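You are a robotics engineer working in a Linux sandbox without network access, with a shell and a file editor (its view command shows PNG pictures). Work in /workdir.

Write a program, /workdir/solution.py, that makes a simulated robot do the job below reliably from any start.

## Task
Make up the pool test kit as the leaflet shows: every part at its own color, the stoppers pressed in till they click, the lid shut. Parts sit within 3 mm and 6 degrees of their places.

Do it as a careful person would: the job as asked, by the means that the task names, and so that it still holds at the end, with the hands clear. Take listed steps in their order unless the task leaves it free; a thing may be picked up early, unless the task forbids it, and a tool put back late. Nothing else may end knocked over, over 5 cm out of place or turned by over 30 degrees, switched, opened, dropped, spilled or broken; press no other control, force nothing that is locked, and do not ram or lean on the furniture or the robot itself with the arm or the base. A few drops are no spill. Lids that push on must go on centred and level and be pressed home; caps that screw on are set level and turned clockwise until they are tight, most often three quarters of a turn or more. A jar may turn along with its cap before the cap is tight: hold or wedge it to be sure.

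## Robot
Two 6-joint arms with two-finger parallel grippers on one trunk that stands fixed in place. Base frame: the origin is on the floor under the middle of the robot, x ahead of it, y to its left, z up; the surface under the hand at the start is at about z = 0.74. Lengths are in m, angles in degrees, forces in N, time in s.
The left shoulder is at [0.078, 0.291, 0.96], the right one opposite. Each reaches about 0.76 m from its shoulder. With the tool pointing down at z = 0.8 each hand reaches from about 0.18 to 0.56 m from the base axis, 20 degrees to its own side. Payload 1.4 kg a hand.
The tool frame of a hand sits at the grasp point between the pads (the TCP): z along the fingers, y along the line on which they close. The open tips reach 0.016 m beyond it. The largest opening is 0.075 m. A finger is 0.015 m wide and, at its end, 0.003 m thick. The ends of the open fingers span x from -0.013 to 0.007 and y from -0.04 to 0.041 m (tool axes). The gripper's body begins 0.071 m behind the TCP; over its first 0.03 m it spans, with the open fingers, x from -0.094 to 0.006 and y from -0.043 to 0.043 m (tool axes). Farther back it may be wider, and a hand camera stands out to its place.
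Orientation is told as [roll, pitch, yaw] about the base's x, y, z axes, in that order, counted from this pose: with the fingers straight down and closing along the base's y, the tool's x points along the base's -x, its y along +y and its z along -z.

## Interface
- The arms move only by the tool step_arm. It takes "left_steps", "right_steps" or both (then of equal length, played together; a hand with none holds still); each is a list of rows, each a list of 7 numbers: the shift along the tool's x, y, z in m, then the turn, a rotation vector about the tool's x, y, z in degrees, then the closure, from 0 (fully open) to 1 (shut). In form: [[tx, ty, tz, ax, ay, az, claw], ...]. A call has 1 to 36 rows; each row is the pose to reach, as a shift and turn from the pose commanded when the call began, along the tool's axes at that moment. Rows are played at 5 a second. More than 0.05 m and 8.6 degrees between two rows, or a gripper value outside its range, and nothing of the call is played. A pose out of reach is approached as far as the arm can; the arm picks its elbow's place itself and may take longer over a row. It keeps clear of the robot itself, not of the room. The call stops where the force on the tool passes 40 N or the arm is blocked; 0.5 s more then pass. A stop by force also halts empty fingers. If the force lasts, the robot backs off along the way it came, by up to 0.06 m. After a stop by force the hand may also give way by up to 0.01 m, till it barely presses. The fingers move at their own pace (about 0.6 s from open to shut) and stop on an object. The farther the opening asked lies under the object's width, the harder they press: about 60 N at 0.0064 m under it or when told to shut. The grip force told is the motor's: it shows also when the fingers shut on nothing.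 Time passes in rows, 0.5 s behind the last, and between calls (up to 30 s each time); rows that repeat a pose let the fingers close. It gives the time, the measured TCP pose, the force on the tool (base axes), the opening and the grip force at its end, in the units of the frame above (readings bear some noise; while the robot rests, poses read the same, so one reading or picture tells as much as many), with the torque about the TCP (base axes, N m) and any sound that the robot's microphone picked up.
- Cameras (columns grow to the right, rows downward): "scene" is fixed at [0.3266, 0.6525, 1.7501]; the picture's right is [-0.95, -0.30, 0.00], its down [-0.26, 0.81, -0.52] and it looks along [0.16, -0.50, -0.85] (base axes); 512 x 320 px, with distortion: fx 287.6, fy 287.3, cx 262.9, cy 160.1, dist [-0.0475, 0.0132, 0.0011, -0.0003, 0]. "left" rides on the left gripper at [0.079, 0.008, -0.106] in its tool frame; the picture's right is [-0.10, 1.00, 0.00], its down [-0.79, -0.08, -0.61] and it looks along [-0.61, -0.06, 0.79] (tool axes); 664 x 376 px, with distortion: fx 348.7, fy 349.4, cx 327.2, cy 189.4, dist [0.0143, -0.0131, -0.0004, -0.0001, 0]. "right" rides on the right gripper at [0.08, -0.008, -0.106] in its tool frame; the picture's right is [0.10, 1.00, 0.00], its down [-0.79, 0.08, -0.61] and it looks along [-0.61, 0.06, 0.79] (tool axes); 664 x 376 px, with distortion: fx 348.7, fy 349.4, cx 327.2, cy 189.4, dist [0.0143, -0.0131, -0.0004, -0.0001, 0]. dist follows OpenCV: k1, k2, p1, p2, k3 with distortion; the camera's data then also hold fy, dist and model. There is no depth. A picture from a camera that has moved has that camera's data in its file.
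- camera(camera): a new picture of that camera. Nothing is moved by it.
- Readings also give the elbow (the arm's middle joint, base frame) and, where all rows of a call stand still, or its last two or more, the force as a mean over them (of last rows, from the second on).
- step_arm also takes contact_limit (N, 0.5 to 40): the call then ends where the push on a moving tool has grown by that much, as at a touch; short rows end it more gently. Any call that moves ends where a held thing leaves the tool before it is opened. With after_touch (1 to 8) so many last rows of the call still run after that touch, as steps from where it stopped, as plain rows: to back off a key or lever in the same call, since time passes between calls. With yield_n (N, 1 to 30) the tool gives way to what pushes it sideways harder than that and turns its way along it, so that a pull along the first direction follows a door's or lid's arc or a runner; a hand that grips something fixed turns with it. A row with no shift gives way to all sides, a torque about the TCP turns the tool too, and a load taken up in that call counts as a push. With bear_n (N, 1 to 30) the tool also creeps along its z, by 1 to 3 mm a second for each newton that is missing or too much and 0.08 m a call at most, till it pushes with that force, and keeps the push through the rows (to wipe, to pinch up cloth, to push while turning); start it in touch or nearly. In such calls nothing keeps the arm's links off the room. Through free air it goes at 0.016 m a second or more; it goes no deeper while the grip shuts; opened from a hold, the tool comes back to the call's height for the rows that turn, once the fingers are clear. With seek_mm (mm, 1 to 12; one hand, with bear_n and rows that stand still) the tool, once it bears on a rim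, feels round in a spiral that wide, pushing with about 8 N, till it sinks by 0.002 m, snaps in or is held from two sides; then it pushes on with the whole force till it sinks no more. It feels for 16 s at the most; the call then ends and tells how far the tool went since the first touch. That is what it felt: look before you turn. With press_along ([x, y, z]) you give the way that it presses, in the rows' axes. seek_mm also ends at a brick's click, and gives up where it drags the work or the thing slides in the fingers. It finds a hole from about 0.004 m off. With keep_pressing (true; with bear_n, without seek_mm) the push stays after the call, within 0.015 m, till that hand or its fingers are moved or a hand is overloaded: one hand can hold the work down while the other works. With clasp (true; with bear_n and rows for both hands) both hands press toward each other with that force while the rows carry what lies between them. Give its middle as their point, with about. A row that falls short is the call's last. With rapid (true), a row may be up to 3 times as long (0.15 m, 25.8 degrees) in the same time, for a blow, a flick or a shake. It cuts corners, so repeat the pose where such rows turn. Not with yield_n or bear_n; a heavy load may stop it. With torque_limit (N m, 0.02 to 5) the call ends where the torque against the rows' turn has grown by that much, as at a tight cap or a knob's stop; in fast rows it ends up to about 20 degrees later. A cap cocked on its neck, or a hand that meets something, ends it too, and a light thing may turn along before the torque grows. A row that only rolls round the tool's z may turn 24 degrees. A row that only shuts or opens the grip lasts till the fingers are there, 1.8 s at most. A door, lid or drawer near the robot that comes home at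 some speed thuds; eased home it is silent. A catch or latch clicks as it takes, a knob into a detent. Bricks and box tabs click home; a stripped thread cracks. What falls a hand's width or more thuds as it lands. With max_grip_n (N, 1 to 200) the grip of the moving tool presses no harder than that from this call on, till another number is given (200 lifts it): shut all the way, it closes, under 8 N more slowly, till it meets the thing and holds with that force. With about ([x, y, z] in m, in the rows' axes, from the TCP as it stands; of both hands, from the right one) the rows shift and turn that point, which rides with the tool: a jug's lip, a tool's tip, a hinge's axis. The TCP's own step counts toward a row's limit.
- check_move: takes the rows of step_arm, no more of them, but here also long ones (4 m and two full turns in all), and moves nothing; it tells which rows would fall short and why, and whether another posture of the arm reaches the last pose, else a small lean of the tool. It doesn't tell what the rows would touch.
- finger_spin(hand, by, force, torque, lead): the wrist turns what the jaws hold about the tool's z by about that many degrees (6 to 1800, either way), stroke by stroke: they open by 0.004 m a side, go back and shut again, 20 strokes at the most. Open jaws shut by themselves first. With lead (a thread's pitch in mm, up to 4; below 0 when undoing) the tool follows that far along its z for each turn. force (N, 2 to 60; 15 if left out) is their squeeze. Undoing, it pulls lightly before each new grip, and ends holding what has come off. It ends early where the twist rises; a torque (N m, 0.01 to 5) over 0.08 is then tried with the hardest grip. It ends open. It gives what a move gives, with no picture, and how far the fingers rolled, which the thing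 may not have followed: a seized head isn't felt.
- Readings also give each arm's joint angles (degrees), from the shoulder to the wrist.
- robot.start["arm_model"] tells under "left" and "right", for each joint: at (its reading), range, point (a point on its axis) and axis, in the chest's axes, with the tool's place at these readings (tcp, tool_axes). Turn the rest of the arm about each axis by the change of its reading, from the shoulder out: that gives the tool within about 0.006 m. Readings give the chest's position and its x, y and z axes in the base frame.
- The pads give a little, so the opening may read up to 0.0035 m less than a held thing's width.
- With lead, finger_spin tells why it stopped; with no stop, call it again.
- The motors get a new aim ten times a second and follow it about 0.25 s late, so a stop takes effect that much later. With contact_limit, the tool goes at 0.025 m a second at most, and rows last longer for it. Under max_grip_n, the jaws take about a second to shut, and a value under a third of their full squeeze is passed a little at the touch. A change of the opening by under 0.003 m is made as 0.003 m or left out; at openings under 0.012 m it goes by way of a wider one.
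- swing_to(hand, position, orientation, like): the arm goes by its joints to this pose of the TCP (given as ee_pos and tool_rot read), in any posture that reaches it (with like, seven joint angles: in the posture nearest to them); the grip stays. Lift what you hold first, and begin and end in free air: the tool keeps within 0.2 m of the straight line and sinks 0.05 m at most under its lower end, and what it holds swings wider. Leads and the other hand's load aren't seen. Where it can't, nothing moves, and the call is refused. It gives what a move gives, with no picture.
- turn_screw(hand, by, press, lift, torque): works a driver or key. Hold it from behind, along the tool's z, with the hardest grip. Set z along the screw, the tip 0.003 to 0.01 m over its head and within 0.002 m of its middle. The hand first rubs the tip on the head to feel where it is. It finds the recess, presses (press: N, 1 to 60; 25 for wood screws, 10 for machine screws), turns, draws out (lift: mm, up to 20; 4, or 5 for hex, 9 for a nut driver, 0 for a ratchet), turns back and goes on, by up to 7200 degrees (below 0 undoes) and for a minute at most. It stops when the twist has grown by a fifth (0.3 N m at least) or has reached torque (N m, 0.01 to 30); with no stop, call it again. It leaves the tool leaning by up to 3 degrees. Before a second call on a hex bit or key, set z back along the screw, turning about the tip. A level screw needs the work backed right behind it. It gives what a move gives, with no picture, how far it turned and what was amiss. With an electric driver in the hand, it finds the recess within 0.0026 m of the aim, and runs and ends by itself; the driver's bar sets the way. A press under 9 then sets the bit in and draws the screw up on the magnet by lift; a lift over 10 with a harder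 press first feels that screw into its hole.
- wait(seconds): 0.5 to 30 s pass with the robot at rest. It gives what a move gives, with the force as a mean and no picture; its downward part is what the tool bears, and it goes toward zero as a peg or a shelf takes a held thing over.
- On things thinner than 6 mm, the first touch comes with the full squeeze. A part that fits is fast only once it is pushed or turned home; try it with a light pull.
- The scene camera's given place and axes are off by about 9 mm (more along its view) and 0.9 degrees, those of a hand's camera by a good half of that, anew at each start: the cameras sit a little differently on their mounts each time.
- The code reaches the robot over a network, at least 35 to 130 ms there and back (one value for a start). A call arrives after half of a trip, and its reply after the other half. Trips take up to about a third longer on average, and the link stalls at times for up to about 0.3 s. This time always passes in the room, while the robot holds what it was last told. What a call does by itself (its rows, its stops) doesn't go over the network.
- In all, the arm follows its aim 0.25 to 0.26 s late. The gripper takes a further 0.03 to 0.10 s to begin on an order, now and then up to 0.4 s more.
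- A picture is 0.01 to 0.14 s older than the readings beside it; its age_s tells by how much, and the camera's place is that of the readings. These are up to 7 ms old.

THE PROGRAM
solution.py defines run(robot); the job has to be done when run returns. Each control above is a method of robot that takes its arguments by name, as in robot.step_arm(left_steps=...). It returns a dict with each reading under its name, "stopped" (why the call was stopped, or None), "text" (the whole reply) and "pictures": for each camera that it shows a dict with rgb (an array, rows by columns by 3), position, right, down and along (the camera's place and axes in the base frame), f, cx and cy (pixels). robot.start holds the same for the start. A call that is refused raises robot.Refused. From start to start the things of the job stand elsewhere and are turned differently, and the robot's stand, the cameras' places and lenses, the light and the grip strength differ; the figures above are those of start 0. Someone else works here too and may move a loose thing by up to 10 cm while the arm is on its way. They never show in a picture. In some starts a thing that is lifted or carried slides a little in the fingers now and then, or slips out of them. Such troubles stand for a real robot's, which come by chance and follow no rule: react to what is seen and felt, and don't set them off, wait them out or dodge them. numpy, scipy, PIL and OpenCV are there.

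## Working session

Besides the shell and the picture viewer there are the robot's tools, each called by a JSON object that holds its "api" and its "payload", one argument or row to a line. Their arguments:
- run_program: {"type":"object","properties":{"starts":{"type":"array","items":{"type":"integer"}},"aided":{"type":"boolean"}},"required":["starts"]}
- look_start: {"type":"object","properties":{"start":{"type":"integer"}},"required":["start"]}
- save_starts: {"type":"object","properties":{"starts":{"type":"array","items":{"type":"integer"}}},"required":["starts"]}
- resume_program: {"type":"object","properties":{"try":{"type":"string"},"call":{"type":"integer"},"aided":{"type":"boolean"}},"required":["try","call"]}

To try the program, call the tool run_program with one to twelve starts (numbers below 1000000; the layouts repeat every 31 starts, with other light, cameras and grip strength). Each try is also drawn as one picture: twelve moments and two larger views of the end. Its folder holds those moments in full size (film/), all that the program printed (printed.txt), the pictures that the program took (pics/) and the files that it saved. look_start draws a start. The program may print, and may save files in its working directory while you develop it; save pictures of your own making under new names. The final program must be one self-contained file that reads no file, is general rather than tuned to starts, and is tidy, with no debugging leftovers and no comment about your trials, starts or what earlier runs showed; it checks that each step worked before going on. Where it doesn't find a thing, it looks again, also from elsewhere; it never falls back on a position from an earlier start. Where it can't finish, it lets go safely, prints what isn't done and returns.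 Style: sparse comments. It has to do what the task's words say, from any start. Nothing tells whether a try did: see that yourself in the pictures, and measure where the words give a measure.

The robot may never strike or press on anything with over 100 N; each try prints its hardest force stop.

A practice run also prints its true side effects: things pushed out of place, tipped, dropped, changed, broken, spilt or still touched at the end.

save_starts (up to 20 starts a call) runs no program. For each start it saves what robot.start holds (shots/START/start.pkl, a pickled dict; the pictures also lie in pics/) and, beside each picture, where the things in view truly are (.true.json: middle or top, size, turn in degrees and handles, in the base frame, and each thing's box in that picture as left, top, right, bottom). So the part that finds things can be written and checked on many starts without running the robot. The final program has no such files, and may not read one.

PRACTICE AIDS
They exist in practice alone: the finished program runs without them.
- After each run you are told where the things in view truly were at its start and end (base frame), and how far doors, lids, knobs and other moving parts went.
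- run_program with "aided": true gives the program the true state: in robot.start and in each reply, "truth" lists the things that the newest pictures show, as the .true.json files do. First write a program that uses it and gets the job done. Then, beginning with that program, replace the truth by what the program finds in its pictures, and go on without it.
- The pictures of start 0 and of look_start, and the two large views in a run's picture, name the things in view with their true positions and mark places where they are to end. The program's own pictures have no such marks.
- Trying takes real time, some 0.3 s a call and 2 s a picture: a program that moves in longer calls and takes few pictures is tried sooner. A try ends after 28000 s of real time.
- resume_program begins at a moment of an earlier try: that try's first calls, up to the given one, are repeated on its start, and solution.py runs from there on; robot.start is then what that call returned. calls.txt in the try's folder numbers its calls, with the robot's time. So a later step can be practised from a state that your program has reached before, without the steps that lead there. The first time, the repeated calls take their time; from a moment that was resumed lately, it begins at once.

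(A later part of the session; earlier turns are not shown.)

```bash
cd /workdir && ls && wc -l src/*.py
```

```text
build.sh
dev
pics
runs
shots
solution.py
src
start0
tools
v
  241 src/a_base.py
  163 src/b_vision.py
  131 src/c_case.py
  367 src/d_parts.py
   73 src/e_space.py
  146 src/f_arm.py
  157 src/g_survey.py
   78 src/h_plan.py
 1356 total
```

```bash
cd /workdir && cat src/a_base.py src/b_vision.py
```

```text
"""Makes up the pool test kit in the leaflet's order and shuts its lid.

Both arms first calibrate themselves on the case's colour rings. Each part is then found
with the hand cameras, measured in the fingers, felt into its place and checked there.
Lengths are in metres unless marked mm; the world frame is level, with the table at TABLE.
"""
import copy
import functools
import itertools

import cv2
import numpy as np
from scipy.optimize import least_squares
from scipy.spatial.transform import Rotation

MM = 0.001
TABLE = 0.74
UP = np.array([0.0, 0.0, 1.0])
rad = np.radians


class Trouble(Exception):
    """A step did not work out."""


# ---------------------------------------------------------------- poses

def pose(rotation=np.eye(3), position=(0, 0, 0)):
    matrix = np.zeros(np.broadcast_shapes(np.shape(rotation)[:-2], np.shape(position)[:-1]) + (4, 4))
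    matrix[..., :3, :3], matrix[..., :3, 3], matrix[..., 3, 3] = rotation, position, 1
    return matrix


def turn(vector):
    return cv2.Rodrigues(np.array(vector, float))[0]


def step(six):
    return pose(turn(six[3:]), six[:3])


def six_of(matrix):
    return np.r_[matrix[:3, 3], Rotation.from_matrix(matrix[:3, :3]).as_rotvec()]


def shift(x=0.0, y=0.0, z=0.0):
    return pose(position=(x, y, z))


def standing(x, y, yaw=0.0, z=TABLE):
    return pose(turn([0, 0, yaw]), (x, y, z))


def inv(matrix):
    return np.linalg.inv(matrix)


def apply(matrix, points):
    return points @ np.swapaxes(matrix[..., :3, :3], -1, -2) + (
        matrix[:3, 3] if matrix.ndim == 2 else matrix[..., None, :3, 3])


def unit(vectors):
    return vectors / (np.linalg.norm(vectors, axis=-1, keepdims=True) + 1e-12)


def yaw_of(matrix):
    return np.arctan2(matrix[1, 0], matrix[0, 0])


def lean_of(matrix):
    return np.arccos(np.clip(matrix[2, 2], -1, 1))


def tool_axes(yaw, tilt, roll=0.0):
    """Fingers pointing down, then tilted forward, with the camera behind them."""
    angles = np.stack(np.broadcast_arrays(yaw, np.negative(tilt), roll), -1)
    return Rotation.from_euler('ZYX', angles).as_matrix() * [-1, 1, -1]


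# ---------------------------------------------------------------- solids

FAR = 0.03


def solid(frame, low, high, rounded=False):
    """A box between two corners in `frame`, or the upright cylinder within it."""
    low, high = np.array(low, float), np.array(high, float)
    half = (high - low) / 2
    return frame @ shift(*(low + high) / 2), half, min(half[:2]) if rounded else 0.0


def clearance(points, radii, solids):
    """The least gap (FAR at most) between each set of spheres and the solids."""
    flat = points.reshape(-1, 3).astype(np.float32)
    radii = np.broadcast_to(radii, points.shape[:-1]).ravel()
    gaps = np.full(len(flat), FAR)
    columns, reach = np.ascontiguousarray(flat.T), FAR + radii.max(initial=0)
    for frame, half, rounding in solids:
        extent = abs(frame[:3, :3]) @ half + reach
        near = np.flatnonzero(abs(columns[2] - frame[2, 3]) < extent[2])
        for axis in (1, 0):
            near = near[abs(columns[axis, near] - frame[axis, 3]) < extent[axis]]
        if len(near):
            x, y, z = (abs((flat[near] - frame[:3, 3]) @ frame[:3, :3]) - half + [rounding, rounding, 0]).T
            side = np.hypot(np.maximum(x, 0), np.maximum(y, 0)) + np.minimum(np.maximum(x, y), 0) - rounding
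            distance = np.hypot(np.maximum(side, 0), np.maximum(z, 0)) + np.minimum(np.maximum(side, z), 0)
            gaps[near] = np.minimum(gaps[near], distance - radii[near])
    return gaps.reshape(points.shape[:-1]).min(-1)


def unhidden(eyes, points, solids):
    """Which points no solid hides from the eyes."""
    shown = np.ones(np.broadcast_shapes(eyes.shape, points.shape)[:-1], bool)
    for frame, half, rounding in solids:
        start = (eyes - frame[:3, 3]) @ frame[:3, :3]
        way = (points - eyes) @ frame[:3, :3] + 1e-9
        bound = np.sign(way) * (half - [0.1 * rounding, 0.1 * rounding, 0])
        enter, leave = ((-bound - start) / way).max(-1), ((bound - start) / way).min(-1)
        shown &= (enter > leave) | (leave < 0) | (enter > 0.99)
    return shown


# ---------------------------------------------------------------- arm kinematics

UPPER_ARM, FOREARM, FOREARM_RISE, WRIST, HAND, HAND_OFFSET = 0.264, 0.245, 0.06, 0.074, 0.1663, 0.044
JOINT_LOW = rad([-140, -88, -88, -88, -88, -118])
JOINT_HIGH = rad([140, 118, 85, 88, 88, 118])


def shoulder(side):
    return np.array([0.06, 0.3 * side, 0.96])


def forward(side, joints):
    """Tool poses, and the places of the shoulder, elbow and the two wrist joints."""
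    q = np.asarray(joints)[..., None]
    s, c = np.sin(q[..., 0, :]), np.cos(q[..., 0, :])
    out, across = np.concatenate([c, s, 0 * c], -1), np.concatenate([-s, c, 0 * c], -1)
    a2 = q[..., 1, :]
    a3 = a2 + q[..., 2, :]
    a4 = a3 + q[..., 3, :]

    def ahead(angle):
        return np.cos(angle) * out - np.sin(angle) * UP

    def above(angle):
        return np.sin(angle) * out + np.cos(angle) * UP

    root = shoulder(side) + 0.02 * out
    elbow = root + UPPER_ARM * above(a2)
    bend = elbow + FOREARM * ahead(a3) + FOREARM_RISE * above(a3)
    wrist = bend + WRIST * ahead(a4)
    s5, c5, s6, c6 = np.sin(q[..., 4, :]), np.cos(q[..., 4, :]), np.sin(q[..., 5, :]), np.cos(q[..., 5, :])
    z = c5 * ahead(a4) + s5 * across
    level = c5 * across - s5 * ahead(a4)
    x, y = s6 * level - c6 * above(a4), c6 * level + s6 * above(a4)
    tool = np.zeros(q.shape[:-2] + (4, 4))
    tool[..., :3, :] = np.stack([x, y, z, wrist + HAND * z + HAND_OFFSET * x], -1)
    tool[..., 3, 3] = 1
    return tool, np.stack([root, elbow, bend, wrist], -2)


def inverse(side, tool):
    """Joint angles for tool poses; NaN where there are none."""
    x, y, z = tool[..., :3, 0], tool[..., :3, 1], tool[..., :3, 2]
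    w = tool[..., :3, 3] - HAND * z - HAND_OFFSET * x - shoulder(side)
    q1 = np.arctan2(w[..., 1], w[..., 0])
    s, c = np.sin(q1), np.cos(q1)
    pitch = np.arctan2(-z[..., 2], z[..., 0] * c + z[..., 1] * s)
    q5 = np.arcsin(np.clip(z[..., 1] * c - z[..., 0] * s, -1, 1))
    r = np.hypot(w[..., 0], w[..., 1]) - 0.02 - WRIST * np.cos(pitch)
    v = w[..., 2] + WRIST * np.sin(pitch)
    span = np.hypot(r, v)
    cosine = (UPPER_ARM ** 2 + span ** 2 - FOREARM ** 2 - FOREARM_RISE ** 2) / (2 * UPPER_ARM * span)
    q2 = np.arctan2(r, v) - np.arccos(np.where(abs(cosine) < 0.995, cosine, np.nan))
    a3 = np.arctan2(UPPER_ARM * np.cos(q2) - v, r - UPPER_ARM * np.sin(q2)) + np.arctan2(FOREARM_RISE, FOREARM)
    above = np.stack([np.sin(pitch) * c, np.sin(pitch) * s, np.cos(pitch)], -1)
    q6 = np.arctan2((y * above).sum(-1), -(x * above).sum(-1))
    return np.stack([q1, q2, a3 - q2, pitch - a3, q5, q6], -1)


def joint_margin(joints):
    return np.nan_to_num(np.minimum(joints - JOINT_LOW, JOINT_HIGH - joints), nan=-1.0).min(-1)


def gravity_torques(side, joints):
    tool, places = forward(side, joints)
    root, elbow, bend, wrist = np.moveaxis(places, -2, 0)
    centres = [(1.47, (root + elbow) / 2), (0.98, (elbow + bend) / 2), (0.47, wrist),
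               (1.0, wrist + 0.06 * tool[..., :3, 2])]
    across = np.cross(UP, unit(root - shoulder(side)))
    axes = [across, across, across, np.cross(unit(wrist - bend), across)]
    torques = np.zeros(np.shape(joints))
    for k, (axis, place) in enumerate(zip(axes, (root, elbow, bend, wrist))):
        moment = sum(mass * (centre - place) for mass, centre in centres[k:])
        torques[..., k + 1] = (np.cross(moment, -9.81 * UP) * axis).sum(-1)
    return torques


# ---------------------------------------------------------------- the hand's shape

# Cuts through a finger, in mm: height along the tool's z, far edge in x, thickness.
FINGER = np.array([[15.5, -6, 2.5], [0, -19, 5], [-11, -27, 7], [-30, -40, 15], [-48, -56, 23],
                   [-55, -94, 24], [-62, -94, 24]]) * MM
FINGER_FRONT = 5.5 * MM
WIDEST = 0.075


def finger_cut(z):
    return np.interp(-z, -FINGER[:, 0], FINGER[:, 1]), np.interp(-z, -FINGER[:, 0], FINGER[:, 2])


def hand_pieces(gap):
    """The fingers and their rails as convex point sets in the tool frame."""
    pieces = []
    for sign in (1, -1):
        cuts = [[(x, sign * (gap / 2 + y), z) for x in (far, FINGER_FRONT) for y in (0, thick)]
                for z, far, thick in FINGER]
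        pieces += [np.array(a + b) for a, b in zip(cuts[:-2], cuts[1:])]
    half = max(0.05, gap / 2 + 0.025)
    return pieces + [np.array(list(itertools.product((-0.094, 0.007), (-half, half), (-0.061, -0.085))))]


@functools.lru_cache(64)
def hand_spheres(gap):
    """The whole hand as rows of x, y, z and radius in the tool frame."""
    spheres = []
    for z in np.array([15, 9, 2, -6, -14, -23, -33, -44, -55]) * MM:
        far, thick = finger_cut(z)
        radius = thick / 2
        count = int((FINGER_FRONT - far) / max(1.4 * radius, 0.005)) + 1
        for x in np.linspace(far + radius, FINGER_FRONT - radius, count):
            spheres += [(x, sign * (gap / 2 + radius), z, radius) for sign in (1, -1)]
    half = max(0.046, gap / 2 + 0.025) - 0.012
    spheres += [(x, y, -0.073, 0.013) for x in np.linspace(-0.083, -0.005, 5) for y in np.linspace(-half, half, 6)]
    spheres += [(-HAND_OFFSET, 0, z, 0.031) for z in (-0.1, -0.125, -0.15)]
    spheres += [(x, 0, -0.113, 0.007) for x in np.linspace(0, 0.065, 6)]
    return np.array(spheres + [(-0.084, 0, -0.095, 0.018), (0.086, 0, -0.114, 0.02)])


# ---------------------------------------------------------------- pictures

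def sample(image, pixels):
    flat = np.clip(np.nan_to_num(pixels.reshape(1, -1, 2)), -9, 9999).astype(np.float32)
    parts = [cv2.remap(image, flat[:, i:i + 30000], None, cv2.INTER_LINEAR, borderMode=cv2.BORDER_REPLICATE)[0]
             for i in range(0, flat.shape[1], 30000)]
    return np.concatenate(parts or [np.zeros(0, image.dtype)]).reshape(pixels.shape[:-1] + image.shape[2:])


def log_colour(rgb):
    return np.log(np.asarray(rgb, np.float32) + 12)


class Picture:
    """A hand camera's picture; `camera` is its best known pose in the world."""

    def __init__(self, data, arm):
        self.rgb = np.ascontiguousarray(data['rgb'], np.uint8)
        self.focal = np.array([data['f'], data.get('fy', data['f'])])
        self.centre = np.array([data['cx'], data['cy']])
        self.dist = np.array(data.get('dist', np.zeros(5)), float)
        self.size = np.array(self.rgb.shape[1::-1])
        self.arm, self.joints, self.gap = arm, arm.joints, arm.gap
        self.locate()

    def locate(self):
        self.camera = self.arm.tool(self.joints) @ self.arm.lens
        self.hand = np.zeros(self.rgb.shape[:2], np.uint8)
        self.paint(self.hand, hand_pieces(self.gap), self.tool, 4)

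    @property
    def tool(self):
        return self.camera @ inv(self.arm.lens)

    @property
    def eye(self):
        return self.camera[:3, 3]

    def project(self, points, camera=None):
        camera = self.camera if camera is None else camera
        local = (points - camera[:3, 3]) @ camera[:3, :3]
        flat = local[..., :2] / np.maximum(local[..., 2:], 0.005)
        r2 = np.minimum((flat ** 2).sum(-1, keepdims=True), 1.6)
        pixels = flat * (1 + self.dist[0] * r2 + self.dist[1] * r2 ** 2) * self.focal + self.centre
        return np.where(local[..., 2:] > 0, pixels, -999.0)

    def on_plane(self, pixels, height):
        flat = (np.asarray(pixels, float) - self.centre) / self.focal
        r2 = (flat ** 2).sum(-1, keepdims=True)
        flat = flat / (1 + self.dist[0] * r2 + self.dist[1] * r2 ** 2)
        rays = np.concatenate([flat, np.ones_like(r2)], -1) @ self.camera[:3, :3].T
        return self.eye + rays * (height - self.eye[2]) / np.minimum(rays[..., 2:], -1e-3)

    def paint(self, mask, pieces, frame, grow):
        for piece in pieces:
            points = apply(frame, piece)
            points = points[(points - self.eye) @ self.camera[:3, 2] > 0.01]
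            if len(points) > 2:
                hull = cv2.convexHull(self.project(points).round().astype(np.int32))
                cv2.fillConvexPoly(mask, hull, 255)
                if grow:
                    cv2.polylines(mask, [hull], True, 255, 2 * grow)

    def colours(self, pixels):
        return sample(self.rgb, pixels) * self.arm.balance

    def shows(self, pixels, hidden=None):
        inside = ((pixels > 2) & (pixels < self.size - 3)).all(-1)
        return inside & (sample(self.hand if hidden is None else hidden, pixels) < 1)


class Outline:
    """Points on a thing's edges, each with the edge's direction, the way out across it, and its kind."""

    def __init__(self):
        self.rows = []

    def add(self, points, along, outward, kind):
        points = np.atleast_2d(points)
        columns = [np.broadcast_to(np.asarray(c, float), (len(points), 3)) for c in (points, along, outward, kind)]
        self.rows.append(np.stack(columns, 1))

    def line(self, start, end, outward, kind, spacing=0.004):
        start, end = np.array(start, float), np.array(end, float)
        count = max(2, int(np.linalg.norm(end - start) / spacing))
        self.add(start + (np.arange(count)[:, None] + 0.5) / count * (end - start), unit(end - start), outward, kind)

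    def circle(self, centre, radius, kind, count=28):
        angles = np.linspace(0, 2 * np.pi, count, endpoint=False)
        out = np.c_[np.cos(angles), np.sin(angles), 0 * angles]
        self.add(np.array(centre) + radius * out, np.cross(UP, out), out, kind)

    def array(self):
        return np.concatenate(self.rows) if self.rows else np.zeros((0, 4, 3))


def find_edges(picture, frame, outline, reach, hidden, judge):
    """Searches across each edge point; `judge` rates the colour steps met on the way."""
    points = apply(frame, outline[:, 0])
    pixels = picture.project(points)
    along = picture.project(points + 1e-4 * outline[:, 1] @ frame[:3, :3].T) - pixels
    out = picture.project(points + 1e-3 * outline[:, 2] @ frame[:3, :3].T) - pixels
    normals = unit(along[:, ::-1] * [-1, 1])
    breadth = (normals * out).sum(1)
    normals *= np.sign(breadth)[:, None]
    usable = picture.shows(pixels, hidden) & (abs(breadth) > 0.25)
    outline, pixels, normals = outline[usable], pixels[usable], normals[usable]
    if not usable.any():
        return outline, pixels, normals, 0
    offsets = np.arange(-reach - 3, reach + 3.01, 0.25)
    track = pixels[:, None] + normals[:, None] * offsets[:, None]
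    colours = picture.colours(track)
    centres = np.arange(12, len(offsets) - 12)
    rating = judge(log_colour(colours), centres, outline[:, 3])
    best = (rating * np.exp(-0.5 * (offsets[centres] / reach) ** 2)).argmax(1)
    rows = np.arange(len(best))[:, None]
    at = centres[best][:, None]
    window = at + np.arange(-5, 6)
    contrast = unit(colours[rows, at + 4] - colours[rows, at - 4])
    slope = ((colours[rows, window + 2] - colours[rows, window - 2]) * contrast).sum(2)
    slope = np.maximum(slope - 0.5 * slope.max(1, keepdims=True), 0) + 1e-6
    found = (slope * offsets[window]).sum(1) / slope.sum(1)
    good = rating[rows[:, 0], best] > 0.2
    return outline[good], (pixels + normals * found[:, None])[good], normals[good], usable.sum()


def known_step(logs, centres, steps):
    """Rates steps against the change of log colour that each edge should show."""
    axis = steps - 0.6 * steps.mean(1, keepdims=True)
    axis = axis / (axis * steps).sum(1, keepdims=True)
    level = (logs * axis[:, None]).sum(2)
    return np.minimum(level[:, centres + 3] - level[:, centres - 3], 1.5)


class Fit:
    """A thing's pose from its edges, held near a prior pose by `spread` (six sigmas or a covariance)."""

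    def __init__(self, picture, prior, spread, outline_at, judge, hidden=None, reaches=(5, 3, 2, 1.5), start=None):
        spread = np.asarray(spread, float)
        weight = np.diag(spread ** -2) if spread.ndim == 1 else inv(spread)
        self.pose = prior if start is None else start
        for reach in reaches:
            edges, pixels, normals, self.tried = find_edges(
                picture, self.pose, outline_at(self.pose), reach, hidden, judge)
            scale = max(0.45, reach / 3)

            def misses(frame):
                return ((picture.project(apply(frame, edges[:, 0])) - pixels) * normals).sum(1)

            for _ in range(4):
                miss = misses(self.pose)
                slopes = np.stack([(misses(self.pose @ step(d)) - miss) / 1e-5 for d in np.eye(6) * 1e-5], 1)
                trust = 1 / (1 + (miss / scale) ** 2) / (2 * scale) ** 2
                self.information = slopes.T @ (slopes * trust[:, None])
                drift = six_of(inv(prior) @ self.pose)
                self.pose = self.pose @ step(-np.linalg.solve(
                    self.information + weight, slopes.T @ (trust * miss) + weight @ drift))
        self.edges, self.pixels, self.miss = edges, pixels, misses(self.pose)
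        self.hits = int((abs(self.miss) < 0.9).sum())
        self.share = self.hits / max(self.tried, 1)
        self.covariance = inv(self.information + weight)
```

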